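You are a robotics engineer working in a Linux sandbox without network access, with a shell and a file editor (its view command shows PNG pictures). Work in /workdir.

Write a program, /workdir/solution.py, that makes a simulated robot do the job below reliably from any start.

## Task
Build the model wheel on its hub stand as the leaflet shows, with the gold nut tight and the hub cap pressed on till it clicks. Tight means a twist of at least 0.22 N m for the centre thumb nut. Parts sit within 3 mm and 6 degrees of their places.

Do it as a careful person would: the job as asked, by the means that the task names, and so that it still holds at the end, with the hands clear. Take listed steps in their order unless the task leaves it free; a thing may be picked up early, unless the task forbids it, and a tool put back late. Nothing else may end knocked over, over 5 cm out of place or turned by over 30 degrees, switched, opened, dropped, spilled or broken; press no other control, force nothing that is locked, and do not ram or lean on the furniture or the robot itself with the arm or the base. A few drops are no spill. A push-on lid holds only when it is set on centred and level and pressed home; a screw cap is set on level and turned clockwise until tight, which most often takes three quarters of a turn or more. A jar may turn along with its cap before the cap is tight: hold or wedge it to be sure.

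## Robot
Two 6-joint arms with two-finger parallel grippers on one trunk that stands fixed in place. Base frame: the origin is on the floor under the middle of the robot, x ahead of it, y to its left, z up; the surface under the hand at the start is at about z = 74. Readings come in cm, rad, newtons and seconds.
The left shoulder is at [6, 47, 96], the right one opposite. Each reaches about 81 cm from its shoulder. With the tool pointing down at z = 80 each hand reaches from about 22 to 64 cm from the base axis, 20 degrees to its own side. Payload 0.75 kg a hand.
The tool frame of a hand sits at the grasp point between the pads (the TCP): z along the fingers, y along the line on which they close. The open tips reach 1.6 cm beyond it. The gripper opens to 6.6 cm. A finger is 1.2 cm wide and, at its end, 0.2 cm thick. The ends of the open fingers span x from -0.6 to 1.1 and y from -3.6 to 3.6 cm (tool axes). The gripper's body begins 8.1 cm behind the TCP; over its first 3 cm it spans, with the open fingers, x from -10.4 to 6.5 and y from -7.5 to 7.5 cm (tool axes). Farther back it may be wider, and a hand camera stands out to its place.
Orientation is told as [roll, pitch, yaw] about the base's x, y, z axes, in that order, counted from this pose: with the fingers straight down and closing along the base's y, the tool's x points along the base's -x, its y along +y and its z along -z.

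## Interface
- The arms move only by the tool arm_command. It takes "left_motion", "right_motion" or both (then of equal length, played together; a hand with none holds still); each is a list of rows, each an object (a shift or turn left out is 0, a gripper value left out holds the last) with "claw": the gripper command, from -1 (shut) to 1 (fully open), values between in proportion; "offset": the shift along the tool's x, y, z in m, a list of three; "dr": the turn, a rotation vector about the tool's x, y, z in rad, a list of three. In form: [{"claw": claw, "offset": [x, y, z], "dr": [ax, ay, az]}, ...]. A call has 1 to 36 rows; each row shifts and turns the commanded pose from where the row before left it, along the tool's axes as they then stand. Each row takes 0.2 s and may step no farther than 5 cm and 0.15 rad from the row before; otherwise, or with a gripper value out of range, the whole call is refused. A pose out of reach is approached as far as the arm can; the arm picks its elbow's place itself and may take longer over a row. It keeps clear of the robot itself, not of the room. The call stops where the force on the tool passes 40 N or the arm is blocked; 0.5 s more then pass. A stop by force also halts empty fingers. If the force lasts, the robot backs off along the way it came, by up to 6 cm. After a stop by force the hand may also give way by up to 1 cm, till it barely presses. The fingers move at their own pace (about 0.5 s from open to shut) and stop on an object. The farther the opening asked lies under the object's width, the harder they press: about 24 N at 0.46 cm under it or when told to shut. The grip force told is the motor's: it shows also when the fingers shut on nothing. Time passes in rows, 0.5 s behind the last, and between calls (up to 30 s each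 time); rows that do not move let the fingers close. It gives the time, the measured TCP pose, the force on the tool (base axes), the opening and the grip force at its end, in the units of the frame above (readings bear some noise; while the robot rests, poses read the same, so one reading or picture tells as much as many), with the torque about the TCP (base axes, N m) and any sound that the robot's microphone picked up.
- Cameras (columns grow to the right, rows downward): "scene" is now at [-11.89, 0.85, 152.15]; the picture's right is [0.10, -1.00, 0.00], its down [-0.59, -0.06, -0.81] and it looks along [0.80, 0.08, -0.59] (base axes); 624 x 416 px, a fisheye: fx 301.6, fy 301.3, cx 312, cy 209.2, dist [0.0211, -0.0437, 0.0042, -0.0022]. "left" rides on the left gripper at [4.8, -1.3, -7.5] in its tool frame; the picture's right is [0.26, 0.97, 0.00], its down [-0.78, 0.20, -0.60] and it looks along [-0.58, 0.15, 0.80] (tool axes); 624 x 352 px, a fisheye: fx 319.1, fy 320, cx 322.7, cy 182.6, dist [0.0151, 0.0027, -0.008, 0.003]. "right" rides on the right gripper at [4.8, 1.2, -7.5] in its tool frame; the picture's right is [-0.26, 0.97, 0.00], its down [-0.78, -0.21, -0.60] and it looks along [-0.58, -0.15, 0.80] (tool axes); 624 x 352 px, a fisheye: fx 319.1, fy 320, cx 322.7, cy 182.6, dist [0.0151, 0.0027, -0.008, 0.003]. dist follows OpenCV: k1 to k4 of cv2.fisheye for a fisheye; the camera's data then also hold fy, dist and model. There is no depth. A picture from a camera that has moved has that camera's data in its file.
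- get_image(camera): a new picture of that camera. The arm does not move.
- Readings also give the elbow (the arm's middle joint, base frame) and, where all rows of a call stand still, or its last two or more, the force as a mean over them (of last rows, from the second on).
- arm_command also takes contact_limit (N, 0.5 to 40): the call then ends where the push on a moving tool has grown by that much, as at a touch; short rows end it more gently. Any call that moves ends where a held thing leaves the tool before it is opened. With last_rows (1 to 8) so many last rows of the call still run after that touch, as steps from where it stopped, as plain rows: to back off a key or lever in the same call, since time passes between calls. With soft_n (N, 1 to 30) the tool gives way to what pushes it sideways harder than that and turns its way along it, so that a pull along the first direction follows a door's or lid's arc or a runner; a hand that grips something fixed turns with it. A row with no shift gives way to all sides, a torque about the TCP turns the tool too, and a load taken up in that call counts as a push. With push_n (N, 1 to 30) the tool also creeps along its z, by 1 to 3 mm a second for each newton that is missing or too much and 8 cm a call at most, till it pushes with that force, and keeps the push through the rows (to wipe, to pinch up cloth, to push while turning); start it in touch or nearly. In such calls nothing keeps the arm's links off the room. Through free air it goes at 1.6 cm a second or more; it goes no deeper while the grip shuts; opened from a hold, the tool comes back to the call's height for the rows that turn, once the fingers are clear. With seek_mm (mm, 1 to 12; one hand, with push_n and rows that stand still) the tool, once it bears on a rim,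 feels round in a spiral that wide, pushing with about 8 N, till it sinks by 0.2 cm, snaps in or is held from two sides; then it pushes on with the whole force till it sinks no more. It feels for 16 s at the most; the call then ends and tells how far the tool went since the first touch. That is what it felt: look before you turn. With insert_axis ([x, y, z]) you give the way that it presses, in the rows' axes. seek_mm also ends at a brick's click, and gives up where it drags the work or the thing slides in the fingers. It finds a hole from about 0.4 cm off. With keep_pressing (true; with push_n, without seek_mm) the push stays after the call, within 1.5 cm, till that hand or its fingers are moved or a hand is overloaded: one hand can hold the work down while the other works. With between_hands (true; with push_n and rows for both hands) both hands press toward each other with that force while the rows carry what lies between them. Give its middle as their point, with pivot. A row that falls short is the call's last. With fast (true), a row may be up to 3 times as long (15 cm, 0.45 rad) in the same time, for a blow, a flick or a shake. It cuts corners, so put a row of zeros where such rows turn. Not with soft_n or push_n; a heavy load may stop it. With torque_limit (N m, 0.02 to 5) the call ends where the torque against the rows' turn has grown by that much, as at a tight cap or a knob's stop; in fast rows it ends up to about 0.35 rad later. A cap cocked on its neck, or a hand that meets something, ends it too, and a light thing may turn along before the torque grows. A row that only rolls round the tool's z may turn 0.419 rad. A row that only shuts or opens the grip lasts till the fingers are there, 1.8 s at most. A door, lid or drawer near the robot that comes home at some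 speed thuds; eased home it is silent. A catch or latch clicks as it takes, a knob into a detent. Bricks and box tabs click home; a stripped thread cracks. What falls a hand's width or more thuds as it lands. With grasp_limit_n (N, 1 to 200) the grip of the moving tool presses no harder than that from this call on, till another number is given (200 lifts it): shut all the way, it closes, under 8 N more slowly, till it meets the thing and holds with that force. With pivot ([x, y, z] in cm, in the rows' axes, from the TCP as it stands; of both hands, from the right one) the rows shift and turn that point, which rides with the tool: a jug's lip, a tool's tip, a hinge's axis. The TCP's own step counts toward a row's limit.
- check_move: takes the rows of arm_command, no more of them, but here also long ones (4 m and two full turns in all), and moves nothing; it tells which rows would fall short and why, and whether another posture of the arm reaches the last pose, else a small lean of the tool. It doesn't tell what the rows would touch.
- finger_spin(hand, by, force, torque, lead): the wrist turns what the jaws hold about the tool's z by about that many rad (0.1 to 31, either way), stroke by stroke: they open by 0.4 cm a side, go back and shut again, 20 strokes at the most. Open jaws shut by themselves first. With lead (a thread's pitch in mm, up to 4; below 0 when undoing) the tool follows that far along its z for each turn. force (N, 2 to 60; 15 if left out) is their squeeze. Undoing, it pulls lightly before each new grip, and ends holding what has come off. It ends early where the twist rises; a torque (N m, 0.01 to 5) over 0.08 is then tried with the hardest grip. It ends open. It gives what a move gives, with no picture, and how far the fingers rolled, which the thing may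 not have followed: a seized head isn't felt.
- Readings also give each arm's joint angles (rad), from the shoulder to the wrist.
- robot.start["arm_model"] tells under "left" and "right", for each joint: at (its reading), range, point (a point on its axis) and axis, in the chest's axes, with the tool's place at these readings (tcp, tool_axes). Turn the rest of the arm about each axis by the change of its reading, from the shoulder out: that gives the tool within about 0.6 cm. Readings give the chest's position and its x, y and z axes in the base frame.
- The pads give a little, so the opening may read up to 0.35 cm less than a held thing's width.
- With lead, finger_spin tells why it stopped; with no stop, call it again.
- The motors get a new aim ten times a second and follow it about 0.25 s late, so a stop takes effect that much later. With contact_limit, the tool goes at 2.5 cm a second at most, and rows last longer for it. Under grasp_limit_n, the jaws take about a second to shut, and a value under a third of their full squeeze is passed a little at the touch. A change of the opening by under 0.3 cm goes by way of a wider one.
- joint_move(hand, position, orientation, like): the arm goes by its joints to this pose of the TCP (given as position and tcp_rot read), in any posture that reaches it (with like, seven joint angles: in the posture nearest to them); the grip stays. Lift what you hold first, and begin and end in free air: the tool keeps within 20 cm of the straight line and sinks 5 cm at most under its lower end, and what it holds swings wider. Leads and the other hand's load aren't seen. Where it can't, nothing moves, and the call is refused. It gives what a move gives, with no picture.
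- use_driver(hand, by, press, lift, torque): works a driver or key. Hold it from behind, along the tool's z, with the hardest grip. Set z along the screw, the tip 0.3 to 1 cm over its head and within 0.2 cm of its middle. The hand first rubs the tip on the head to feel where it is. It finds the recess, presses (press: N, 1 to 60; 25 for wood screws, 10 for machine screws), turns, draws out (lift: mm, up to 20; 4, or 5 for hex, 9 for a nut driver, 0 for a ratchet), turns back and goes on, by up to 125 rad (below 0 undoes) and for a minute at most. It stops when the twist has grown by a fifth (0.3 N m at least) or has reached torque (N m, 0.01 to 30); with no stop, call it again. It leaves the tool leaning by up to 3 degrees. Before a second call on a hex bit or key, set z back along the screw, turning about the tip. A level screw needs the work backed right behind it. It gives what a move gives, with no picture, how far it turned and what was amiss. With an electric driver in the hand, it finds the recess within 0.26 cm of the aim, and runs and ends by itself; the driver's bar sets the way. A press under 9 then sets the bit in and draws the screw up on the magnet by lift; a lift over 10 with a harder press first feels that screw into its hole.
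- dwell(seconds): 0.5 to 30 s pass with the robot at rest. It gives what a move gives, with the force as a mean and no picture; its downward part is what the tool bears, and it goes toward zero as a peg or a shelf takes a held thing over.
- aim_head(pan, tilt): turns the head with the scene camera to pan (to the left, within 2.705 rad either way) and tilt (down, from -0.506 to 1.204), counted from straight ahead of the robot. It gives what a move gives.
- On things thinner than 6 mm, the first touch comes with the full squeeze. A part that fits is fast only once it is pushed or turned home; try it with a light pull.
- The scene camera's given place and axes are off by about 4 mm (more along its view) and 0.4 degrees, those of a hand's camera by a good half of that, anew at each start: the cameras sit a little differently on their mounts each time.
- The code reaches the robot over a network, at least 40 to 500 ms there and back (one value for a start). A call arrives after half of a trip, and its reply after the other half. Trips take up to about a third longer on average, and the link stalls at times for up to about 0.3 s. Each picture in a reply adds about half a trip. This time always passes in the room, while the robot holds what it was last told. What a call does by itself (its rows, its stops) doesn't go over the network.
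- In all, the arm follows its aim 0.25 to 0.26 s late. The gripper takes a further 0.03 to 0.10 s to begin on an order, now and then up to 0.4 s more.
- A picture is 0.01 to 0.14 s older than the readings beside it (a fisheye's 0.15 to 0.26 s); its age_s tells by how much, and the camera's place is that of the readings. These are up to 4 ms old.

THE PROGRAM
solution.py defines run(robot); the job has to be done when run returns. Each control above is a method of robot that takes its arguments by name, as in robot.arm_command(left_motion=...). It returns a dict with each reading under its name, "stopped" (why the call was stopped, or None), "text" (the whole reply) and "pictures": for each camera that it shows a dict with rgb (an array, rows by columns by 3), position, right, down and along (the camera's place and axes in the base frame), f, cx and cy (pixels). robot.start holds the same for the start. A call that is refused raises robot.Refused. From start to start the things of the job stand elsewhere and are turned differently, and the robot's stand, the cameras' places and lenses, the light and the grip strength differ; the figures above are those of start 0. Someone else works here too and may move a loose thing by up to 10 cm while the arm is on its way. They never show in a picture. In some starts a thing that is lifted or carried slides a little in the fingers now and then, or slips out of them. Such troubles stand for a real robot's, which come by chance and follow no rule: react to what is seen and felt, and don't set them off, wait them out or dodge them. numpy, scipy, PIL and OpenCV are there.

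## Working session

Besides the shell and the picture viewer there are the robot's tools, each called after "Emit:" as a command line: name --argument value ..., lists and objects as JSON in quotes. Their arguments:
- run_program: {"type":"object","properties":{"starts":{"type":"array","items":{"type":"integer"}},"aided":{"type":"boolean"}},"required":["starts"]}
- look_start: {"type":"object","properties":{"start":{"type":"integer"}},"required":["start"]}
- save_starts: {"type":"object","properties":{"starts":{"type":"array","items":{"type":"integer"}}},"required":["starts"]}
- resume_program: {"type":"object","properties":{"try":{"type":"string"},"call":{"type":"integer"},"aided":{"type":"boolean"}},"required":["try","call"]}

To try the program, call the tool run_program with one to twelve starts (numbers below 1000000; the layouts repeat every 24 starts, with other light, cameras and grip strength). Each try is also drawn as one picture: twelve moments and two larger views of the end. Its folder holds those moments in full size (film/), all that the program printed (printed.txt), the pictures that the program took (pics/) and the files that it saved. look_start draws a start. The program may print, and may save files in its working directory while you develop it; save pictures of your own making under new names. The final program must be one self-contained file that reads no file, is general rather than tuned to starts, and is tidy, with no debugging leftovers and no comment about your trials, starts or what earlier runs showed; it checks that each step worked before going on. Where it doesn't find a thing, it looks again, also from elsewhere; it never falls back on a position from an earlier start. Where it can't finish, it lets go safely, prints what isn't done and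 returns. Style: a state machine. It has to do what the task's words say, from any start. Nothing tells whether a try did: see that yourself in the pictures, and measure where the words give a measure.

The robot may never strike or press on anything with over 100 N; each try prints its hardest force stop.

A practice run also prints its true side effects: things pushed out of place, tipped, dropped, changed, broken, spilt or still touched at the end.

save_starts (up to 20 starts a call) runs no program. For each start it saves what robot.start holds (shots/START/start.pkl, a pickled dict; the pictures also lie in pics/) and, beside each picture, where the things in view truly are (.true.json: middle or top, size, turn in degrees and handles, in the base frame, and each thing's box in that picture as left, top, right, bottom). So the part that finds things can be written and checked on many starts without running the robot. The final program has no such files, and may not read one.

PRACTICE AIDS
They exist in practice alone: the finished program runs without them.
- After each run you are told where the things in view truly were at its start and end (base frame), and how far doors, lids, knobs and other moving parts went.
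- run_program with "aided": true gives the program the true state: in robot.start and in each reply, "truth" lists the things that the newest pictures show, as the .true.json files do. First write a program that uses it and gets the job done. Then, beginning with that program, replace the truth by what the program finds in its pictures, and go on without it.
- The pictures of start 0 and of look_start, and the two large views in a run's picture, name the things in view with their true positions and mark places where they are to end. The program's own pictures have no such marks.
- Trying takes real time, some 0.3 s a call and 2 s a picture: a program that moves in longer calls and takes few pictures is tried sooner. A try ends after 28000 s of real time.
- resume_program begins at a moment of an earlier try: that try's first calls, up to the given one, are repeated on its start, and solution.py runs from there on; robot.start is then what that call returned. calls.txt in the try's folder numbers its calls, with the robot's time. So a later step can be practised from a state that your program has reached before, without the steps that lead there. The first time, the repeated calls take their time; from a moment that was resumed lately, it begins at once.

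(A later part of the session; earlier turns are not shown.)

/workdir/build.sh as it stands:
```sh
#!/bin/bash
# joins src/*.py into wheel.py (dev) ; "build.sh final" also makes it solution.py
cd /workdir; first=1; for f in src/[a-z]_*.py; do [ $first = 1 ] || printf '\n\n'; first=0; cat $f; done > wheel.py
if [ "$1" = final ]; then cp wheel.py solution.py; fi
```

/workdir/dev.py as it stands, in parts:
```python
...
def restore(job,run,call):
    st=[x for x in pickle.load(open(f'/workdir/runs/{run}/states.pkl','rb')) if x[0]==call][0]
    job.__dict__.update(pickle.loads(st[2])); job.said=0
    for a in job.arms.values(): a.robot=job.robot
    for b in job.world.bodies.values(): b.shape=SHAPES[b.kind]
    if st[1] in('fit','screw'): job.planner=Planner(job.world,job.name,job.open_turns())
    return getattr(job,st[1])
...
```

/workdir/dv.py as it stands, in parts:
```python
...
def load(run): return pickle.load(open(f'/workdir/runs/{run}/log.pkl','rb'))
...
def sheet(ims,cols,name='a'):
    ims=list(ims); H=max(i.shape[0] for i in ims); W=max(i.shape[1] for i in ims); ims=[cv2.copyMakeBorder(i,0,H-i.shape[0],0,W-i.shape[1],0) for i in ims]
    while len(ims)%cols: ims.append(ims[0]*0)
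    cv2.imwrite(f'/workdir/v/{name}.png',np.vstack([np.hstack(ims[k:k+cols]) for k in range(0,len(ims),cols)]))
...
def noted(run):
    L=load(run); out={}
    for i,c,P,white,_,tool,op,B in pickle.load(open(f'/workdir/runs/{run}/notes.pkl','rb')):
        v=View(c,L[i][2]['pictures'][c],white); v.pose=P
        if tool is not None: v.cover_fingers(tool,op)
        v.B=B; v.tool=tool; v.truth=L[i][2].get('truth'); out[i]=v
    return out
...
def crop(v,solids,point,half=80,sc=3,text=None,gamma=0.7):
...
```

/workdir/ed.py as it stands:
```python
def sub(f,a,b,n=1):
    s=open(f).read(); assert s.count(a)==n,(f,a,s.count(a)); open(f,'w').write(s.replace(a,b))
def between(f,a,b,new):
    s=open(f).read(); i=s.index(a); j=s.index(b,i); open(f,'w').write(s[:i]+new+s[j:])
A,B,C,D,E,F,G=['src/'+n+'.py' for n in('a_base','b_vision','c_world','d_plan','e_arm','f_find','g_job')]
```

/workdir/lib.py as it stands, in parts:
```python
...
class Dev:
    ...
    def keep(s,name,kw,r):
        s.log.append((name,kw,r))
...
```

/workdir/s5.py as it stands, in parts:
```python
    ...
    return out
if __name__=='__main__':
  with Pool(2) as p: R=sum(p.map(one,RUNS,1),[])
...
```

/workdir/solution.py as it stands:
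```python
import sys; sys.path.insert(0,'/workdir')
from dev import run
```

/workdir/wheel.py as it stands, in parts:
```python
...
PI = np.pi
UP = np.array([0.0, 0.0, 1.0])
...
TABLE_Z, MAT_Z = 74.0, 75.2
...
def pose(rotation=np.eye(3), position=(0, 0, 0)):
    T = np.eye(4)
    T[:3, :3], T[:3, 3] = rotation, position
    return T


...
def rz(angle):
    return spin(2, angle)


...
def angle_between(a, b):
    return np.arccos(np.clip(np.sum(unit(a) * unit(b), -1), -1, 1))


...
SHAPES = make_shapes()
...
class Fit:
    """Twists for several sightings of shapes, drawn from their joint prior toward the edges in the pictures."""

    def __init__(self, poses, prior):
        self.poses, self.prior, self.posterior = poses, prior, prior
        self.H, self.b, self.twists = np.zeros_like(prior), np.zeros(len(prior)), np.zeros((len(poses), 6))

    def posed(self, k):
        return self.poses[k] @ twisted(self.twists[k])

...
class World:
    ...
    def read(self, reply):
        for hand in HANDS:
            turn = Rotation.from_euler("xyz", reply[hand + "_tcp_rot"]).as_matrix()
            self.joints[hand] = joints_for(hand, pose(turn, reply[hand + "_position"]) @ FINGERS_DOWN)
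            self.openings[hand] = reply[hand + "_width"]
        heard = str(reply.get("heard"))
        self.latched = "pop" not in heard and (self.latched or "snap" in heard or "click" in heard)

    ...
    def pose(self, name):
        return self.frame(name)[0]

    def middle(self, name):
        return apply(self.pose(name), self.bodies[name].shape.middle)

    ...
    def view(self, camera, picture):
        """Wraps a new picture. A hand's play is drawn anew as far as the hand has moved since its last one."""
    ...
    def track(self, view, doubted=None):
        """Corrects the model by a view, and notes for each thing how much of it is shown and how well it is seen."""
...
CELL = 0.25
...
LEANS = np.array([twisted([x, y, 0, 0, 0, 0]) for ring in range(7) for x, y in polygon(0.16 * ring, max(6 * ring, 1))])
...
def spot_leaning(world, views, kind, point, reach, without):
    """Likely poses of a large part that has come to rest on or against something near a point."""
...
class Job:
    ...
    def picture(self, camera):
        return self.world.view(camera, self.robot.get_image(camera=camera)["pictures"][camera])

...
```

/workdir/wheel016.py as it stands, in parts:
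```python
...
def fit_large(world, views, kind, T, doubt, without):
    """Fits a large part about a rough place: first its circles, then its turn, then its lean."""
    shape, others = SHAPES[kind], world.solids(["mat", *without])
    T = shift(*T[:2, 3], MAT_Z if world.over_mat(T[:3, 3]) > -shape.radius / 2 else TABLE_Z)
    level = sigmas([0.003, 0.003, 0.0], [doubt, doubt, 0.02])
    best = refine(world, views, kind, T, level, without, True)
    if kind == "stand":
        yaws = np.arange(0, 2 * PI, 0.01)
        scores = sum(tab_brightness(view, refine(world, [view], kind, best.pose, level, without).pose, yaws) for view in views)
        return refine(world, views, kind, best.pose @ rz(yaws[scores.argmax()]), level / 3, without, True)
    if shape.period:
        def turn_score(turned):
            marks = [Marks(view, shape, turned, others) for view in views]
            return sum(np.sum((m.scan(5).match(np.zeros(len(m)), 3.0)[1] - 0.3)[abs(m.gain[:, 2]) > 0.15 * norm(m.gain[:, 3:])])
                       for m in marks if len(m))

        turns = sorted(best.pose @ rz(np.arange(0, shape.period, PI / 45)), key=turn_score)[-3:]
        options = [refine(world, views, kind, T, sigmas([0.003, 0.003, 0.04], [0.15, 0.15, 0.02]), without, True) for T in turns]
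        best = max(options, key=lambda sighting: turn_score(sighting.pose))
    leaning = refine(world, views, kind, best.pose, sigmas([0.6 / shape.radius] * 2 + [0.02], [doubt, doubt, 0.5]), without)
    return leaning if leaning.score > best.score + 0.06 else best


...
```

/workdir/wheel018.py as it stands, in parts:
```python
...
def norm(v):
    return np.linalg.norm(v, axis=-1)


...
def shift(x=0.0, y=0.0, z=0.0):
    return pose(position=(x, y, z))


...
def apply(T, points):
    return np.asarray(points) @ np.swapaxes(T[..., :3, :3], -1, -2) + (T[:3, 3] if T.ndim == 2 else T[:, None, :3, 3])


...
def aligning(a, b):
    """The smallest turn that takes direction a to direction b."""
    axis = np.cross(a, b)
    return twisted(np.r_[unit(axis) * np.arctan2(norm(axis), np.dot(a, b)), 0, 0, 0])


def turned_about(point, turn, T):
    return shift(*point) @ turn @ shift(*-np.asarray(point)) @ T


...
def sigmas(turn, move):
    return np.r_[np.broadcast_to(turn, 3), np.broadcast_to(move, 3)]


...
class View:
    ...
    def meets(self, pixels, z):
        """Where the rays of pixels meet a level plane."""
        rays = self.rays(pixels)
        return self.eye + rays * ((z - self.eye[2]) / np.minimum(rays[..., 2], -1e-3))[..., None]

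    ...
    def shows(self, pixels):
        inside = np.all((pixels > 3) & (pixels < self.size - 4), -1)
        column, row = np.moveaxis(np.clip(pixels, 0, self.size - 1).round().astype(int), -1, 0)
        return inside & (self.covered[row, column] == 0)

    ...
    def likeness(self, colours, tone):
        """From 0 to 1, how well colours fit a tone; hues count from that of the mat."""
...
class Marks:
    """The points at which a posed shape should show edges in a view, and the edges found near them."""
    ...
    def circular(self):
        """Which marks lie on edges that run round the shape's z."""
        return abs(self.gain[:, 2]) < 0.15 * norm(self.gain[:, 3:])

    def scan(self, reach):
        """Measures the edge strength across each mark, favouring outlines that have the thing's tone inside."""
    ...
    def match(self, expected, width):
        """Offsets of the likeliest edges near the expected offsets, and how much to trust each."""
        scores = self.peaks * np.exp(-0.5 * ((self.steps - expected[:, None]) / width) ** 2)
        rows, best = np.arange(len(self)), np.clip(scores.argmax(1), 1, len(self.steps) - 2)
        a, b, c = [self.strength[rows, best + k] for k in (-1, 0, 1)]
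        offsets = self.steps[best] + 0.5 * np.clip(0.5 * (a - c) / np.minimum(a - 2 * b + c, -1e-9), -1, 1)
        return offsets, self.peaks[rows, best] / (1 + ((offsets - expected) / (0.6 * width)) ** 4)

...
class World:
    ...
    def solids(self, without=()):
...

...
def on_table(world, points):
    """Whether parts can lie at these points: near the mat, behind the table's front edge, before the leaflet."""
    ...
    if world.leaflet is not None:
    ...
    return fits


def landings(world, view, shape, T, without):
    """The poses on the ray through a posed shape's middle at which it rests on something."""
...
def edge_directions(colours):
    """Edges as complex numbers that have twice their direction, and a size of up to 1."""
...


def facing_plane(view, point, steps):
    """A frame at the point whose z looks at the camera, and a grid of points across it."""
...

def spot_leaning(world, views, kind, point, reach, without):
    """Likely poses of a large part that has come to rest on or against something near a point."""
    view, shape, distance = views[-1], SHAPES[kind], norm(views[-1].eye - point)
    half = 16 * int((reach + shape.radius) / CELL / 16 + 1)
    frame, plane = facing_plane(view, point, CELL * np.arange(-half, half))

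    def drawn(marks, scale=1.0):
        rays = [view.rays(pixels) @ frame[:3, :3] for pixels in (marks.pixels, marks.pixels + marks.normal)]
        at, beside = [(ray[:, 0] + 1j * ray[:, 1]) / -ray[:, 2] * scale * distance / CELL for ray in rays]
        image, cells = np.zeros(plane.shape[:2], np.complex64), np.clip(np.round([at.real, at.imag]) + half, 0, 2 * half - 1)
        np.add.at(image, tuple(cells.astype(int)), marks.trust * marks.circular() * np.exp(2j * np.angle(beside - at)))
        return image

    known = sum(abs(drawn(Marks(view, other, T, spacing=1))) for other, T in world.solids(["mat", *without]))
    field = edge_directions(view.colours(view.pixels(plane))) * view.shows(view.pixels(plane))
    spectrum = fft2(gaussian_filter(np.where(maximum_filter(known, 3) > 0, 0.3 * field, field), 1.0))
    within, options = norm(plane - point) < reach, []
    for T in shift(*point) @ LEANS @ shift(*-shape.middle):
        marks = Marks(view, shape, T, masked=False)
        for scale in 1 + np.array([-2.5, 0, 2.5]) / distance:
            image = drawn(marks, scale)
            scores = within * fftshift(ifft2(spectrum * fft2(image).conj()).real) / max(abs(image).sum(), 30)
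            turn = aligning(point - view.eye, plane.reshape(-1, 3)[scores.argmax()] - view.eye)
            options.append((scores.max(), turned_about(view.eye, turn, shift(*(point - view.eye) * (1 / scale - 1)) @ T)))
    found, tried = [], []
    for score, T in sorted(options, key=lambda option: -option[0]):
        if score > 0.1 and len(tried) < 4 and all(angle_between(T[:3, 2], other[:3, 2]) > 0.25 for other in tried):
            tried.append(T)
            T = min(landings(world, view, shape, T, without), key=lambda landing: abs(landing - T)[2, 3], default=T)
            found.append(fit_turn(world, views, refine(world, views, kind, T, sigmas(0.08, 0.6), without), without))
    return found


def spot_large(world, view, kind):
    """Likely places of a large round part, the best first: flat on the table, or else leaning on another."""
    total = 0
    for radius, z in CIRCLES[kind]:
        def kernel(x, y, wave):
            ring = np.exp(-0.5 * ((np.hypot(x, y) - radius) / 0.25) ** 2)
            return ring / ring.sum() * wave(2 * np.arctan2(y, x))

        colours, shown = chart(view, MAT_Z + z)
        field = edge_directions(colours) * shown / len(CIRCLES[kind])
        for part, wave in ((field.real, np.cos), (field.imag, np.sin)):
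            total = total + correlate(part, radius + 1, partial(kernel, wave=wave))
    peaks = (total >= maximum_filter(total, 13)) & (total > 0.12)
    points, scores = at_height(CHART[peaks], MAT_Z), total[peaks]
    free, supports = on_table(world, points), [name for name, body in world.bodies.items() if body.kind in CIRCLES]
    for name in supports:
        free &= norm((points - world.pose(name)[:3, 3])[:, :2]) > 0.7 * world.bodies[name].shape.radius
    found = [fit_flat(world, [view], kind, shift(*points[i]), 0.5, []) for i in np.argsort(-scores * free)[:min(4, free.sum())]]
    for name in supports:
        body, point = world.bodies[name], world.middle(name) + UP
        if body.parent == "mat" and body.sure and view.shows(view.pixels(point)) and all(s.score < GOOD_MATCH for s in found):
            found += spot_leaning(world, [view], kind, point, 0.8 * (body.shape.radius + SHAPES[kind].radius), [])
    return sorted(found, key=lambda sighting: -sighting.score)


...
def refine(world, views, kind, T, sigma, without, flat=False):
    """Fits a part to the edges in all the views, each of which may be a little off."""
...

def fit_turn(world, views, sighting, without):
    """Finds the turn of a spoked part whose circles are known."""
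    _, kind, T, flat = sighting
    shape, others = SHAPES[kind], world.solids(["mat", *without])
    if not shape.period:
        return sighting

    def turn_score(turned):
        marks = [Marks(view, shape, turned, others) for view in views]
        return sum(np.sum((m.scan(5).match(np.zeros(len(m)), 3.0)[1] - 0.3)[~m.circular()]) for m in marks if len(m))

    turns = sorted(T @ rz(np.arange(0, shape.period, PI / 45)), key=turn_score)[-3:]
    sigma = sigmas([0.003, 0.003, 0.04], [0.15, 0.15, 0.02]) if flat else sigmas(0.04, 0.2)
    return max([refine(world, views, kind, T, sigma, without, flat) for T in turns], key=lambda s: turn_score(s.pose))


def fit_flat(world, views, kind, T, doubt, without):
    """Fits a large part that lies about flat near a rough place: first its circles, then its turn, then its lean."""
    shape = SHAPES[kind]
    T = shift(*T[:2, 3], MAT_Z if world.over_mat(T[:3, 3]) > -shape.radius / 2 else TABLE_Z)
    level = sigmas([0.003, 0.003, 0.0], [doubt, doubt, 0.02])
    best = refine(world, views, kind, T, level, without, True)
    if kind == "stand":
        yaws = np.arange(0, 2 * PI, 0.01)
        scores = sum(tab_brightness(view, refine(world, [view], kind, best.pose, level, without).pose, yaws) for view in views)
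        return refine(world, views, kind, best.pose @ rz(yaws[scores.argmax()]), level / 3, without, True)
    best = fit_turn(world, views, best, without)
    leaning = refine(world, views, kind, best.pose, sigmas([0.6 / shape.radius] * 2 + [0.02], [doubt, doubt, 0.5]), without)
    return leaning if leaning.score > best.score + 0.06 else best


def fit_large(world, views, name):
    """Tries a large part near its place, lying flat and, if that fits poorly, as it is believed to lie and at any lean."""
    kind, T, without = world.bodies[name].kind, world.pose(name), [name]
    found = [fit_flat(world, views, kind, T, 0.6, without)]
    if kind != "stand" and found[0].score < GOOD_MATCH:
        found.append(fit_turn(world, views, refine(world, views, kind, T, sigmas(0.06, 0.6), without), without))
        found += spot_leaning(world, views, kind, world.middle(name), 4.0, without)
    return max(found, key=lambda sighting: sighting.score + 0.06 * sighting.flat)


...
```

```bash
cd /workdir; for s in 192 194 198; do echo == $s; grep -A400 "DROP spacer" runs/018_start$s/dev.txt | grep -v "look $\| search \|recover" | sed 's/cpu.*//; s/  */ /g' | head -32 | cut -c1-150; done; cat > k4.py <<'E'
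from dv import *
ims=[]
for a in sys.argv[1:]:
    run,i=a.split(':'); V=noted(run); v=V[int(i)]; T=v.B['stand'][1]; p=apply(T,[0,0,4.]); z=v.camera=='scene'
    ims.append(crop(v,[],p,52 if z else 156,6 if z else 2,text=a)[::1]); ims[-1]=cv2.resize(ims[-1],(416,416),interpolation=cv2.INTER_AREA)
sheet(ims,3)
E
python - <<'E'
from dv import *
for run,k in (('018_start203','wheel rim'),('018_start192','spacer collar'),('018_start194','spacer collar'),('018_start198','spacer collar')):
    L=load(run); print(run,[ (i,t['centre'],t['tilt']) for i in range(len(L)) for t in L[i][2].get('truth') or [] if t['name']==k][-1])
E
```

```text
== 192
241 450 DROP spacer 0.68
242 457 !! carry: let go on purpose
242 457 carry spacer 13 
246 464 new spacer [ 67.21 -20.32 75.54] seen 0.00 shown 0 tilt 38/45 err [ 20.91 -22.62 -2.46]
248 468 look spacer [ 67.2 -20.32 75.54] seen 0.02 shown 52 tilt 38/45 err [ 20.9 -22.62 -2.46]
248 468 rec spacer 0.00 tilt 0
250 472 look spacer [ 67.2 -20.33 75.54] seen 0.09 shown 105 tilt 38/45 err [ 20.9 -22.63 -2.46]
250 472 rec spacer 0.00 tilt 0
250 472 !! inspect: no spacer at the place where it was believed to be
250 472 inspect spacer 18 
253 478 new spacer [70.13 7.53 75.52] seen 0.00 shown 0 tilt 38/45 err [23.83 5.23 -2.48]
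255 483 look spacer [70.13 7.53 75.52] seen 0.02 shown 53 tilt 38
255 483 rec spacer 0.10 tilt 75
257 487 look spacer [70.13 7.53 75.52] seen 0.02 shown 63 tilt 38
257 487 rec spacer 0.44 tilt 47
259 491 look spacer [70.14 7.53 75.52] seen 0.06 shown 94 tilt 38/45 err [23.84 5.23 -2.48]
259 491 rec spacer 0.03 tilt 56
259 491 inspect spacer 19 spacer [70.89 11.82 75.89] seen 0.11 shown 94 tilt 47/45 err [24.59 9.52 -2.11] 
259 491 !! prepare: no way to take the spacer
259 491 prepare spacer 19 
261 498 look spacer [71. 11.7 75.88] seen 0.42 shown 48 tilt 49
261 498 rec spacer 0.57 tilt 52
263 502 look spacer [70.96 11.67 75.86] seen 0.42 shown 51 tilt 50
263 502 rec spacer 0.60 tilt 52
265 509 look spacer [70.97 11.67 75.86] seen 0.12 shown 98 tilt 50
265 509 rec spacer 0.16 tilt 50
265 509 inspect spacer 19 spacer [71.65 15.72 76.19] seen 0.48 shown 76 tilt 59 
265 509 prepare nut 6 
267 513 look nut [63.07 17.61 75.11] seen 0.10 shown 110 tilt 21/0 err [-0.53 -0.69 0.51] dyaw 1
267 513 rec nut 1.05 flat
267 513 inspect nut 6 nut [63.54 18.03 74.64] seen 0.92 shown 121 tilt 0/0 err [-0.06 -0.27 0.04] dyaw 2 
267 513 !! prepare: no way to take the spacer
== 194
210 401 DROP spacer 0.81
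211 406 !! carry: let go on purpose
211 406 carry spacer 13 
215 413 new spacer [68.06 -8.74 75.46] seen 0.00 shown 0 tilt 38/0 err [ 24.36 -11.64 -5.34]
217 418 look spacer [68.06 -8.74 75.46] seen 0.03 shown 100 tilt 38/0 err [ 24.36 -11.64 -5.34]
217 418 rec spacer 0.12 tilt 53
219 422 look spacer [68.08 -8.73 75.46] seen 0.09 shown 114 tilt 38/0 err [ 24.38 -11.63 -5.34]
219 422 rec spacer 0.08 tilt 60
219 422 !! inspect: no spacer at the place where it was believed to be
219 422 inspect spacer 18 
222 431 new spacer [69.73 7.19 75.52] seen 0.00 shown 0 tilt 38/0 err [26.03 4.29 -5.28]
224 436 look spacer [69.73 7.19 75.52] seen 0.07 shown 92 tilt 38/0 err [26.03 4.29 -5.28]
224 436 rec spacer 0.15 flat
226 439 look spacer [70.63 6.89 76.94] seen 0.55 shown 52 tilt 48/0 err [26.93 3.99 -3.86]
226 439 rec spacer 0.38 tilt 45
228 444 look spacer [70.63 6.9 76.94] seen 0.14 shown 84 tilt 48/0 err [26.93 4. -3.86]
228 444 rec spacer 0.22 tilt 52
228 444 !! inspect: no spacer at the place where it was believed to be
228 444 inspect spacer 19 
230 448 new spacer [70.26 11.67 75.52] seen 0.00 shown 0 tilt 38/0 err [26.56 8.77 -5.28]
232 452 look spacer [70.26 11.67 75.52] seen 0.08 shown 91 tilt 38/0 err [26.56 8.77 -5.28]
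232 452 rec spacer 0.00 tilt 38
234 455 look spacer [70.26 11.67 75.52] seen 0.07 shown 93 tilt 38/0 err [26.56 8.77 -5.28]
234 455 rec spacer 0.09 tilt 75
234 455 !! inspect: no spacer at the place where it was believed to be
234 455 inspect spacer 20 
236 459 new spacer [70.79 16.88 75.65] seen 0.00 shown 0 tilt 38/0 err [27.09 13.98 -5.15]
238 462 look spacer [71.08 16.93 75.93] seen 0.46 shown 67 tilt 56/0 err [27.38 14.03 -4.87]
238 462 rec spacer 0.57 tilt 53
240 468 look spacer [71.22 16.9 75.89] seen 0.43 shown 46 tilt 57/0 err [27.52 14. -4.91]
240 468 rec spacer 0.57 tilt 57
242 473 look spacer [71.22 16.9 75.89] seen 0.18 shown 104 tilt 57/0 err [27.52 14. -4.91]
== 198
241 447 DROP spacer 0.72
242 451 !! carry: let go on purpose
242 451 carry spacer 13 
246 457 new spacer [ 79.97 -20.08 75.45] seen 0.00 shown 0 tilt 38/9 err [ 32.87 -24.78 -5.65]
248 462 look spacer [ 79.89 -19.92 75.34] seen 0.58 shown 46 tilt 44/9 err [ 32.79 -24.62 -5.76]
248 462 rec spacer 0.41 tilt 44
250 469 look spacer [ 80.09 -19.77 75.1 ] seen 0.53 shown 63 tilt 41/9 err [ 32.99 -24.47 -6. ]
250 469 rec spacer 0.35 tilt 43
252 472 look spacer [ 80.09 -19.77 75.1 ] seen 0.09 shown 71 tilt 41/9 err [ 32.99 -24.47 -6. ]
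252 472 rec spacer 0.10 tilt 40
252 472 !! inspect: no spacer at the place where it was believed to be
252 472 inspect spacer 18 
255 479 new spacer [ 79.03 -10.85 75.45] seen 0.00 shown 0 tilt 38/9 err [ 31.93 -15.55 -5.65]
257 484 look spacer [ 79.03 -10.85 75.45] seen 0.14 shown 40 tilt 38/9 err [ 31.93 -15.55 -5.65]
257 484 rec spacer 0.05 tilt 77
259 490 look spacer [ 79.2 -10.83 75.47] seen 0.41 shown 35 tilt 40/9 err [ 32.1 -15.53 -5.63]
259 490 rec spacer 0.37 tilt 42
261 495 look spacer [ 79.21 -10.83 75.48] seen 0.09 shown 96 tilt 40/9 err [ 32.11 -15.53 -5.62]
261 495 rec spacer 0.16 tilt 40
261 495 !! inspect: no spacer at the place where it was believed to be
261 495 inspect spacer 19 
263 499 new spacer [ 79.61 -15.98 75.45] seen 0.00 shown 0 tilt 38/9 err [ 32.51 -20.68 -5.65]
265 502 look spacer [ 79.61 -15.98 75.45] seen 0.34 shown 53 tilt 38/9 err [ 32.51 -20.68 -5.65]
265 502 rec spacer 0.35 tilt 39
267 508 look spacer [ 79.76 -15.78 75.62] seen 0.47 shown 65 tilt 37/9 err [ 32.66 -20.48 -5.48]
267 508 rec spacer 0.40 tilt 38
269 512 look spacer [ 80.04 -15.51 75.49] seen 0.41 shown 65 tilt 39/9 err [ 32.94 -20.21 -5.61]
269 512 rec spacer 0.33 tilt 46
269 512 !! inspect: no spacer at the place where it was believed to be
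269 512 inspect spacer 20 
271 515 new spacer [76.43 15.06 75.46] seen 0.00 shown 0 tilt 33/9 err [29.33 10.36 -5.64]
274 524 look spacer [76.58 15.14 76.02] seen 0.63 shown 59 tilt 41/9 err [29.48 10.44 -5.08]
018_start203 (202, [46.6, -7.2, 79.4], 19)
018_start192 (338, [46.3, 2.3, 78.0], 45)
018_start194 (285, [43.7, 2.9, 80.8], 0)
018_start198 (367, [47.1, 4.7, 81.1], 9)
```

```bash
cd /workdir; cat > k5.py <<'E'
from dv import *
import wheel
def state_at(run,call):
    st=[x for x in pickle.load(open(f'/workdir/runs/{run}/states.pkl','rb')) if x[0]>=call][0]
    d=pickle.loads(st[2]); w=d['world']
    for b in w.bodies.values(): b.shape=SHAPES[b.kind]
    return st[0],d,w
def rep(s): return '%.2f %s tilt %.0f%s'%(s.score,apply(s.pose,SHAPES[s.kind].middle),np.degrees(angle_between(s.pose[:3,2],UP)),' flat' if s.flat else '')
def views_from(run,call,n):
    L=load(run)
    for i in range(call,len(L)):
        if L[i][0]=='get_image' and n>0:
            n-=1; _,d,w=[state_at(run,x[0]) for x in pickle.load(open(f'/workdir/runs/{run}/states.pkl','rb')) if x[0]<i][-1]
            c=L[i][1]['camera']; w.read(L[i-1][2]); v=w.view(c,L[i][2]['pictures'][c]); w.track(v); yield i,w,v,L[i][2]['truth']
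if __name__=='__main__':
    run,call,kind,n=sys.argv[1],int(sys.argv[2]),sys.argv[3],int(sys.argv[4]); ims=[]
    for i,w,v,tr in views_from(run,call,n):
        f=spot_leaning(w,[v],kind,w.middle('stand')+UP,0.8*(8.6+SHAPES[kind].radius),[]); print(i,v.camera,[rep(s) for s in f])
        z=v.camera=='scene'; im=crop(v,[(SHAPES[kind],max(f,key=lambda s:s.score).pose)] if f else [],w.middle('stand'),52 if z else 156,6 if z else 2,text=str(i)); ims.append(cv2.resize(im,(416,416),interpolation=cv2.INTER_AREA))
    sheet(ims,3)
E
python k5.py 018_start203 137 rim 6
```

```text
140 scene ['-0.02 [63.11 -9.   80.19] tilt 39', '-0.01 [60.72 -2.5  81.85] tilt 49', '0.02 [31.5  -4.37 82.61] tilt 53', '-0.08 [30.45 -5.48 81.85] tilt 62']
142 scene ['-0.00 [ 63.04 -12.19  80.16] tilt 39', '-0.08 [30.23 -4.82 82.01] tilt 63', '-0.02 [30.66 -5.45 82.54] tilt 53', '-0.01 [65.83 -4.11 79.3 ] tilt 29']
144 right ['-0.09 [37.08 -9.41 83.39] tilt 51', '-0.06 [ 37.71 -10.52  84.88] tilt 40', '-0.07 [33.23 -6.84 83.37] tilt 56', '-0.06 [ 38.94 -11.08  84.45] tilt 48']
146 right ['0.09 [ 49.02 -10.15  81.53] tilt 40', '0.11 [47.07 -5.31 80.65] tilt 20', '-0.01 [40.52  5.39 81.28] tilt 38', '-0.09 [62.56 -0.53 78.97] tilt 26']
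149 left ['0.08 [45.56 -0.99 81.75] tilt 10', '0.04 [41.51  5.47 81.38] tilt 27', '-0.05 [39.27  7.83 81.99] tilt 47', '0.02 [40.15  4.24 82.27] tilt 24']
152 right ['0.02 [ 40.61 -14.34  82.5 ] tilt 39', '-0.01 [ 41.98 -14.42  82.53] tilt 30', '-0.00 [ 42.63 -15.19  82.57] tilt 39', '0.04 [ 41.4  -13.2   82.47] tilt 25']
```

View /workdir/v/a.png

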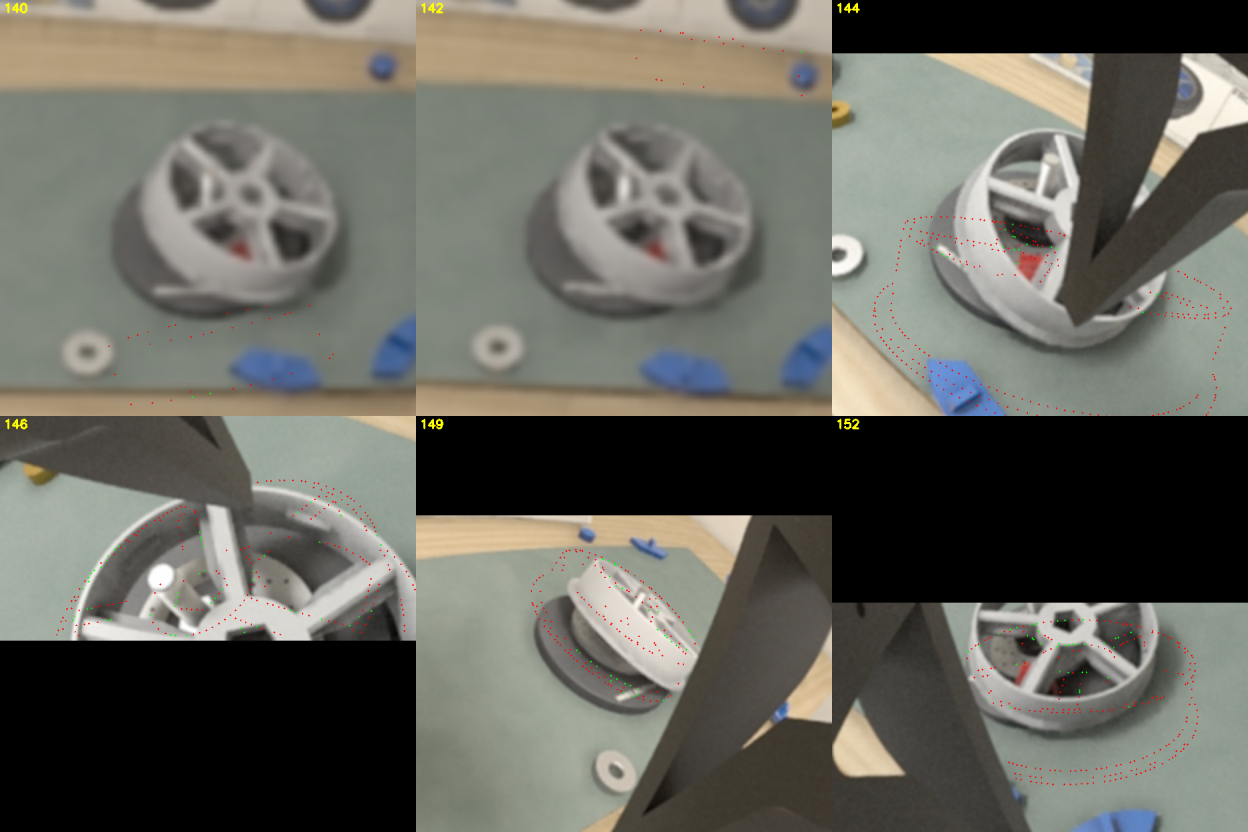

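```bash
cd /workdir; for s in 192 193 194 195 196 197 198 199 200 201 202 203; do awk -v s=$s '/DROP (disc|rim|tyre)/{print s,$0; n=0; on=1} on&&/ new (disc|rim|tyre)| rec |!! (pick|prep|insp|fit|veri|the)|prepare/{print "     ",$0; if(++n>=6||/prepare/) on=0}' runs/018_start$s/dev.txt; done | sed 's/cpu.*//; s/seen.*tilt/tilt/; s/  */ /g; s/\[ /[/g' | awk '/DROP/{printf "\n%s",$0; next}{ $2=""; printf " |%s",$0}' | sed 's/prepare [a-z]* [a-z]* cost/prep/; s/final.*//' | cut -c1-230
```

```text
192 16 34 DROP disc 0.79 |21  new disc [47.22 7.97 77.19] tilt 13/11 err [0.22 0.17 0.29] |23  rec disc 0.86 tilt 11 |25  rec disc 0.89 tilt 11 |25  prep 0.3 
192 163 298 DROP rim 0.57 |168  new rim [50.83 -12.97 77. ] tilt 0/0 err [-0.27 -0.37 -0. ] dyaw -2 |170  rec rim 0.82 flat |170  prep 0.0 
192 205 382 DROP tyre 0.46 |210  new tyre [40.9 26. 76.9] tilt 0/0 err [0.1 -0.2 -0. ] |212  rec tyre 0.69 flat |212  prep 0.1 
193 18 35 DROP disc 0.77 |23  new disc [48.13 8.59 77.16] tilt 10/9 err [-0.57 0.29 0.46] |25  rec disc 0.84 tilt 9 |27  rec disc 0.90 tilt 9 |27  prep 0.3 
194 18 36 DROP disc 0.90 |23  new disc [46.66 7.41 77.34] tilt 13/13 err [0.16 0.31 0.34] |25  rec disc 0.82 tilt 12 |27  rec disc 0.85 tilt 13 |27  prep 0.3 
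194 127 236 DROP rim 0.80 |132  new rim [39.94 -3.06 81.25] tilt 16/12 err [-1.76 0.34 2.65] dyaw 2 |134  rec rim 0.75 tilt 12 |136  rec rim 0.67 tilt 12 |136  prep 0.1 
194 169 320 DROP tyre 0.82 |174  new tyre [43.06 6.38 80.08] tilt 26/27 err [0.56 0.18 -0.52] |176  rec tyre 0.64 tilt 26 |178  rec tyre 0.56 tilt 27 |180  rec tyre 0.55 tilt 28 |180  prep 0.2 
195 16 31 DROP disc 0.60 |21  new disc [49.42 -0.05 75.95] tilt 8/10 err [0.42 0.05 -0.85] |23  rec disc 0.88 tilt 10 |25  rec disc 0.86 tilt 10 |25  prep 0.7 
196 19 38 DROP disc 0.54 |24  new disc [59.61 10.59 75.99] tilt 0/6 err [1.11 -0.51 -0.51] |26  rec disc 0.81 flat |26  prep 0.6 
196 139 243 DROP rim 0.61 |144  new rim [51.54 -17.07 78.61] tilt 7/5 err [-0.46 -0.57 0.91] dyaw -1 |146  rec rim 0.78 flat |146  prep 0.0 
196 178 310 DROP tyre 0.90 |183  new tyre [44.73 -2.46 81.67] tilt 28/30 err [-1.17 -1.26 0.77] |185  rec tyre 0.46 tilt 31 |187  rec tyre 0.49 tilt 30 |189  rec tyre 0.57 tilt 30 |189  prep 0.3 
197 17 31 DROP disc 0.85 |22  new disc [46.74 5.69 76.14] tilt 8/11 err [0.94 0.49 -1.26] |24  rec disc 0.88 tilt 11 |26  rec disc 0.82 tilt 11 |26  prep 0.3 
197 170 312 DROP rim 0.60 |175  new rim [50.33 -17.59 77. ] tilt 0/0 err [-0.17 0.01 -0. ] dyaw -4 |177  rec rim 0.78 flat |177  prep 0.0 
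197 215 390 DROP tyre 0.86 |220  new tyre [42.76 10.79 80.71] tilt 28/23 err [-0.54 0.39 0.61] |222  rec tyre 0.67 tilt 23 |224  rec tyre 0.62 tilt 23 |226  rec tyre 0.59 tilt 23 |226  prep 0.2 
198 18 40 DROP disc 0.83 |23  new disc [58.26 6.02 77.18] tilt 14/13 err [0.56 0.52 0.18] |25  rec disc 0.76 tilt 13 |27  rec disc 0.79 tilt 13 |27  prep 0.6 
198 137 256 DROP rim 0.63 |142  new rim [57.63 -15.85 77. ] tilt 0/0 err [0.43 0.05 -0. ] dyaw -0 |144  rec rim 0.80 flat |144  prep 0.2 
198 192 352 DROP tyre 0.65 |197  new tyre [52.3 15.8 79.46] tilt 16/17 err [-0. -0.1 0.16] |199  rec tyre 0.61 tilt 17 |201  rec tyre 0.59 tilt 17 |203  rec tyre 0.56 tilt 17 |203  prep 0.2 
199 19 36 DROP disc 0.92 |24  new disc [47.44 4.99 79.8 ] tilt 44/67 err [-0.56 2.39 -1.1 ] |26  rec disc 0.66 tilt 67 |28  rec disc 0.67 tilt 67 |28  prep 0.5 
199 139 260 DROP rim 0.68 |144  new rim [52.61 -9.89 77.16] tilt 10/11 err [1.31 0.01 -1.24] dyaw -9 |146  rec rim 0.69 tilt 11 |148  rec rim 0.67 tilt 11 |148  prep 0.1 
199 183 345 DROP tyre 0.55 |188  new tyre [45.05 21.93 76.9 ] tilt 0/0 err [-0.15 0.33 -0. ] |190  rec tyre 0.72 flat |190  prep 0.1 
200 16 34 DROP disc 0.84 |21  new disc [47.58 5.86 75.99] tilt 0/0 err [1.48 0.06 -1.21] |23  rec disc 0.89 tilt 0 |25  rec disc 0.89 tilt 0 |25  prep 0.3 
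200 107 193 DROP rim 0.68 |112  new rim [48.77 -10.04 77. ] tilt 0/5 err [0.77 -0.34 -0.7 ] dyaw 2 |114  rec rim 0.75 flat |114  prep 0.0 
200 148 273 DROP tyre 0.66 |153  new tyre [44.23 16.86 76.9 ] tilt 0/0 err [-0.17 -0.14 0. ] |155  rec tyre 0.68 flat |155  prep 0.1 
201 19 39 DROP disc 0.66 |24  new disc [56.83 3.5 75.98] tilt 0/0 err [0.13 -0.2 -0.02] |26  rec disc 0.77 flat |26  prep 0.6 
202 17 39 DROP disc 0.53 |22  new disc [49.76 8.29 75.98] tilt 0/0 err [0.36 -0.31 -0.02] |24  rec disc 0.91 flat |24  prep 0.6 
202 151 304 DROP rim 0.64 |156  new rim [52.84 -13.07 80.05] tilt 12/11 err [-1.26 -0.17 1.65] dyaw -5 |158  rec rim 0.77 tilt 11 |160  rec rim 0.79 tilt 11 |160  prep 0.0 
202 191 386 DROP tyre 0.63 |196  new tyre [50.85 12.69 76.9 ] tilt 0/0 err [0.45 -0.31 -0. ] |198  rec tyre 0.73 flat |198  prep 0.2 
203 17 36 DROP disc 0.60 |22  new disc [55.19 4.37 75.98] tilt 0/0 err [0.09 0.27 -0.02] |24  rec disc 0.83 flat |24  prep 0.6 
203 135 225 DROP rim 0.89 |201  !! the rim wasn't found
```

```bash
cd /workdir; python - <<'E'
from ed import *
between(F,'def spot_leaning(','def spot_large(','''def spot_leaning(world, views, kind, point, reach, without):
    """Likely poses of a round part that has come to rest on or against something near a point."""
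    view, shape, distance = views[-1], SHAPES[kind], norm(views[-1].eye - point)
    cell = min(CELL, shape.radius / 14)
    half = 16 * int((reach + shape.radius) / cell / 16 + 1)
    frame, plane = facing_plane(view, point, cell * np.arange(-half, half))

    def drawn(marks, scale=1.0):
        rays = [view.rays(pixels) @ frame[:3, :3] for pixels in (marks.pixels, marks.pixels + marks.normal)]
        at, beside = [(ray[:, 0] + 1j * ray[:, 1]) / -ray[:, 2] * scale * distance / cell for ray in rays]
        image, cells = np.zeros(plane.shape[:2], np.complex64), np.clip(np.round([at.real, at.imag]) + half, 0, 2 * half - 1)
        np.add.at(image, tuple(cells.astype(int)), np.exp(2j * np.angle(beside - at)) * marks.trust * marks.circular())
        return image

    pixels = view.pixels(plane)
    colours, shown = view.colours(pixels), view.shows(pixels) & on_table(world, view.meets(pixels, MAT_Z + 1))
    known = sum(abs(drawn(Marks(view, other, T, spacing=1))) for other, T in world.solids(["mat", *without]))
    weights = shown * maximum_filter(view.likeness(colours, shape.tone), 5) * np.where(maximum_filter(known, 3) > 0, KNOWN, 1)
    spectrum = fft2(gaussian_filter(edge_directions(colours) * weights, 1.0))
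    within, options = norm(plane - point) < reach, []
    for T in shift(*point) @ LEANS @ shift(*-shape.middle):
        marks = Marks(view, shape, T, spacing=2, masked=False)
        for scale in 1 + np.array([-2.5, 0, 2.5]) / distance:
            image = drawn(marks, scale)
            scores = within * fftshift(ifft2(spectrum * fft2(image).conj()).real) / max(abs(image).sum(), 30)
            turn = aligning(point - view.eye, plane.reshape(-1, 3)[scores.argmax()] - view.eye)
            options.append((scores.max(), turned_about(view.eye, turn, shift(*(point - view.eye) * (1 / scale - 1)) @ T)))
    found, tried = [], []
    for score, T in sorted(options, key=lambda option: -option[0]):
        if score > 0.1 and len(tried) < 4 and all(angle_between(T[:3, 2], other[:3, 2]) > 0.25 or
                                                  norm((T - other)[:2, 3]) > 3 for other in tried):
            tried.append(T)
            if DEBUG: print('   ',round(score,2),apply(T,shape.middle),np.degrees(angle_between(T[:3,2],UP)).round())
            starts = [T] + [landing for landing in landings(world, view, shape, T, without) if abs(landing - T)[2, 3] < 3.5]
            found.append(fit_turns(world, views, kind, starts, sigmas(0.08, 0.6), without))
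    return found

KNOWN=0.5; DEBUG=0
''')
between(F,'def fit_turn(','def fit_flat(','''def fit_turns(world, views, kind, starts, sigma, without, flat=False):
    """The best fit of a round part from several rough poses; a spoked part is tried at its likeliest turns."""
    shape, others = SHAPES[kind], world.solids(["mat", *without])

    def turn_score(turned):
        marks = [Marks(view, shape, turned, others) for view in views]
        return sum(np.sum((m.scan(5).match(np.zeros(len(m)), 3.0)[1] - 0.3)[~m.circular()]) for m in marks if len(m))

    if shape.period:
        turns = sorted(rz(np.arange(0, shape.period, PI / 45)), key=lambda turn: turn_score(starts[0] @ turn))
        starts = [T @ turn for T in starts for turn in turns[-3:]]
    found = [refine(world, views, kind, T, sigma, without, flat) for T in starts]
    return max(found, key=lambda sighting: turn_score(sighting.pose) if flat else sighting.score)


''')
sub(F,'''    best = fit_turn(world, views, best, without)
''','''    if shape.period:
        best = fit_turns(world, views, kind, [best.pose], sigmas([0.003, 0.003, 0.04], [0.15, 0.15, 0.02]), without, True)
''')
sub(F,"found.append(fit_turn(world, views, refine(world, views, kind, T, sigmas(0.06, 0.6), without), without))","found.append(fit_turns(world, views, kind, [T], sigmas(0.06, 0.6), without))")
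E
./build.sh; cat > k6.py <<'E'
from k5 import *
import glob,re
cv2.setNumThreads(1)
for a in sys.argv[3:]: exec('wheel.'+a)
cases=[]
for f in sorted(glob.glob('runs/018_*/dev.txt')):
    for l in open(f):
        m=re.match(r'(\d+) \d+ +DROP (%s)'%sys.argv[2],l)
        if m: cases.append((f.split('/')[1],int(m[1])+2,m[2]))
for run,call,kind in cases[int(sys.argv[1])::2]:
    for i,w,v,tr in views_from(run,call,1):
        t=[t for t in tr if KIND.get(t['name'])==kind][0]
        if norm(np.array(t['centre'])[:2]-w.middle('stand')[:2])>16 or t['centre'][2]-MAT_Z-SHAPES[kind].middle[2]<0.3: continue
        t0=time.time(); f=spot_leaning(w,[v],kind,w.middle('stand')+UP,0.8*(8.6+SHAPES[kind].radius),[]); f.sort(key=lambda s:-s.score)
        print(run[-3:],kind,'tilt',t['tilt'],'%.1fs'%(time.time()-t0),' | '.join('%.2f e%s t%.0f'%(s.score,(apply(s.pose,SHAPES[kind].middle)-t['centre']).round(1),np.degrees(angle_between(s.pose[:3,2],UP))) for s in f[:3]),flush=True)
E
python k6.py 0 'disc|rim|tyre' > o1.txt & python k6.py 1 'disc|rim|tyre'; wait; cat o1.txt
```

```text
193 disc tilt 9 0.5s 0.59 e[-16.5  -6.6   3.9] t61 | 0.24 e[-3.5 -0.   3.9] t13 | -0.08 e[ 1.8 -6.8  8.4] t39
194 rim tilt 12 1.2s 0.77 e[0.  0.2 0.3] t13 | 0.10 e[-9.4  3.9 -7.6] t63 | 0.08 e[-10.3   7.   -2.3] t44
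195 disc tilt 10 0.4s 0.86 e[-0.6  0.1  0.4] t11 | 0.63 e[-1.2  0.2  0.9] t14 | 0.45 e[-4.3  0.2  4.7] t16
196 rim tilt 5 0.9s -0.06 e[ 5.3 16.6  9.2] t29 | -0.06 e[ 1.5 16.4 12.5] t29 | -0.10 e[ 0.3  4.6 12.4] t39
197 disc tilt 11 0.4s 0.63 e[-1.6  0.3  2. ] t13 | 0.50 e[-4.8 -0.3  5.8] t14 | 0.48 e[-8.5 -3.5 -3.2] t62
197 tyre tilt 23 0.7s 0.77 e[-0.3  0.1 -0.1] t23 | 0.75 e[-0.3  0.1 -0.1] t23 | 0.56 e[-0.1  0.4  0.4] t27
199 disc tilt 67 0.5s 0.29 e[-6.1 -2.5 -4.2] t40 | -0.06 e[ 3.1 -2.1  7.2] t50 | -0.14 e[ 6.7 -2.   3.7] t50
200 rim tilt 5 1.1s -0.06 e[-0.1 13.3 11.8] t48 | -0.07 e[ 4.6 10.2  9.3] t29 | -0.07 e[ 1.  10.2 12.7] t29
202 rim tilt 11 1.4s 0.78 e[ 0.  -0.4  0.3] t12 | 0.57 e[-4.6  0.6  5.1] t13 | -0.10 e[-1.4 11.3 11. ] t48
192 disc tilt 11 0.5s 0.66 e[0.1 0.2 0.4] t13 | 0.43 e[-1.8 -0.2  3.7] t63 | -0.06 e[ 3.6 -9.7  7.7] t49
194 disc tilt 13 0.5s 0.67 e[0.2 0.3 0.4] t13 | 0.53 e[-9.2 -5.5 -3.1] t60 | 0.53 e[-1.3 -0.   1.5] t28
194 tyre tilt 27 0.8s 0.72 e[ 0.2  0.1 -0. ] t26 | 0.46 e[-1.6 -0.6  0.9] t21 | 0.30 e[ 1.7 -2.6  4.2] t53
196 tyre tilt 30 0.7s 0.59 e[ 1.3 -0.4 -0.2] t32 | 0.55 e[-1.8 -1.2  1.5] t29 | 0.43 e[ 2.6 -1.9 -2.8] t29
198 disc tilt 13 0.5s 0.72 e[0.4 0.6 0.3] t15 | 0.46 e[-5.9 -0.1  6.7] t17 | -0.15 e[-8.7 -5.5 -2.7] t39
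198 tyre tilt 17 0.7s 0.82 e[ 0.4 -0.  -0.1] t16 | 0.72 e[-0.  -0.1  0.3] t16 | -0.11 e[  4.6 -10.1  10.2] t39
199 rim tilt 11 1.2s 0.46 e[-3.1  0.9  3.4] t14 | -0.10 e[ 4.5 18.2  8. ] t39 | -0.10 e[ 0.8 17.3 11.4] t39
200 disc tilt 0 0.7s 0.69 e[-0.1 -0.2  0.7] t2 | 0.59 e[-1.7 -0.1  2.2] t18 | 0.55 e[-3.2 -0.5  4.2] t14
203 rim tilt 19 1.2s -0.09 e[ 5.6 -4.  10.6] t39 | -0.14 e[5.8 2.7 9.9] t48 | -0.14 e[ 9.1 -2.3  6.6] t49
```

```bash
cd /workdir; cat > k7.py <<'E'
from k5 import *
wheel.DEBUG=1; keep=[]
g=wheel.gaussian_filter
def gf(x,s): keep.append(x); return g(x,s)
wheel.gaussian_filter=gf
ff=wheel.fft2; T=[]
def f2(x): T.append(x); return ff(x)
wheel.fft2=f2
ims=[]
for run,call in(('018_start203',137),('018_start200',109)):
  for i,w,v,tr in views_from(run,call,1):
    spot_leaning(w,[v],'rim',w.middle('stand')+UP,13,[]); print([t for t in tr if 'rim' in t['name']])
    for x in(keep[-1],T[-3*127+1],T[-3*100+1]):
        hsv=np.dstack([(np.angle(x)+PI)/2/PI*179,np.full(x.shape,255),np.clip(abs(x)*255,0,255)]).astype(np.uint8)
        ims.append(cv2.resize(cv2.cvtColor(hsv,cv2.COLOR_HSV2BGR),None,fx=2,fy=2,interpolation=cv2.INTER_NEAREST))
sheet(ims,3)
E
python k7.py
```

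```text
    0.52 [ 52.22 -10.94  89.95] 39.0
    0.5 [52.36 -4.46 89.32] 48.0
    0.49 [55.66 -9.52 86.03] 49.0
    0.41 [52.07 -8.08 89.36] 48.0
[{'name': 'wheel rim', 'centre': [46.6, -7.2, 79.4], 'size': [15.2, 15.2, 3.6], 'yaw': -165.0, 'tilt': 19, 'foot_top_z': [74.6, 84.2]}]
    0.73 [47.93  3.61 89.47] 48.0
    0.66 [51.35  7.13 86.12] 48.0
    0.41 [48.97  0.48 90.44] 29.0
    0.41 [52.6   0.51 87.  ] 29.0
[{'name': 'wheel rim', 'centre': [48.0, -9.7, 77.7], 'size': [15.2, 15.2, 3.6], 'yaw': -163.0, 'tilt': 5, 'foot_top_z': [75.0, 80.3]}]
```

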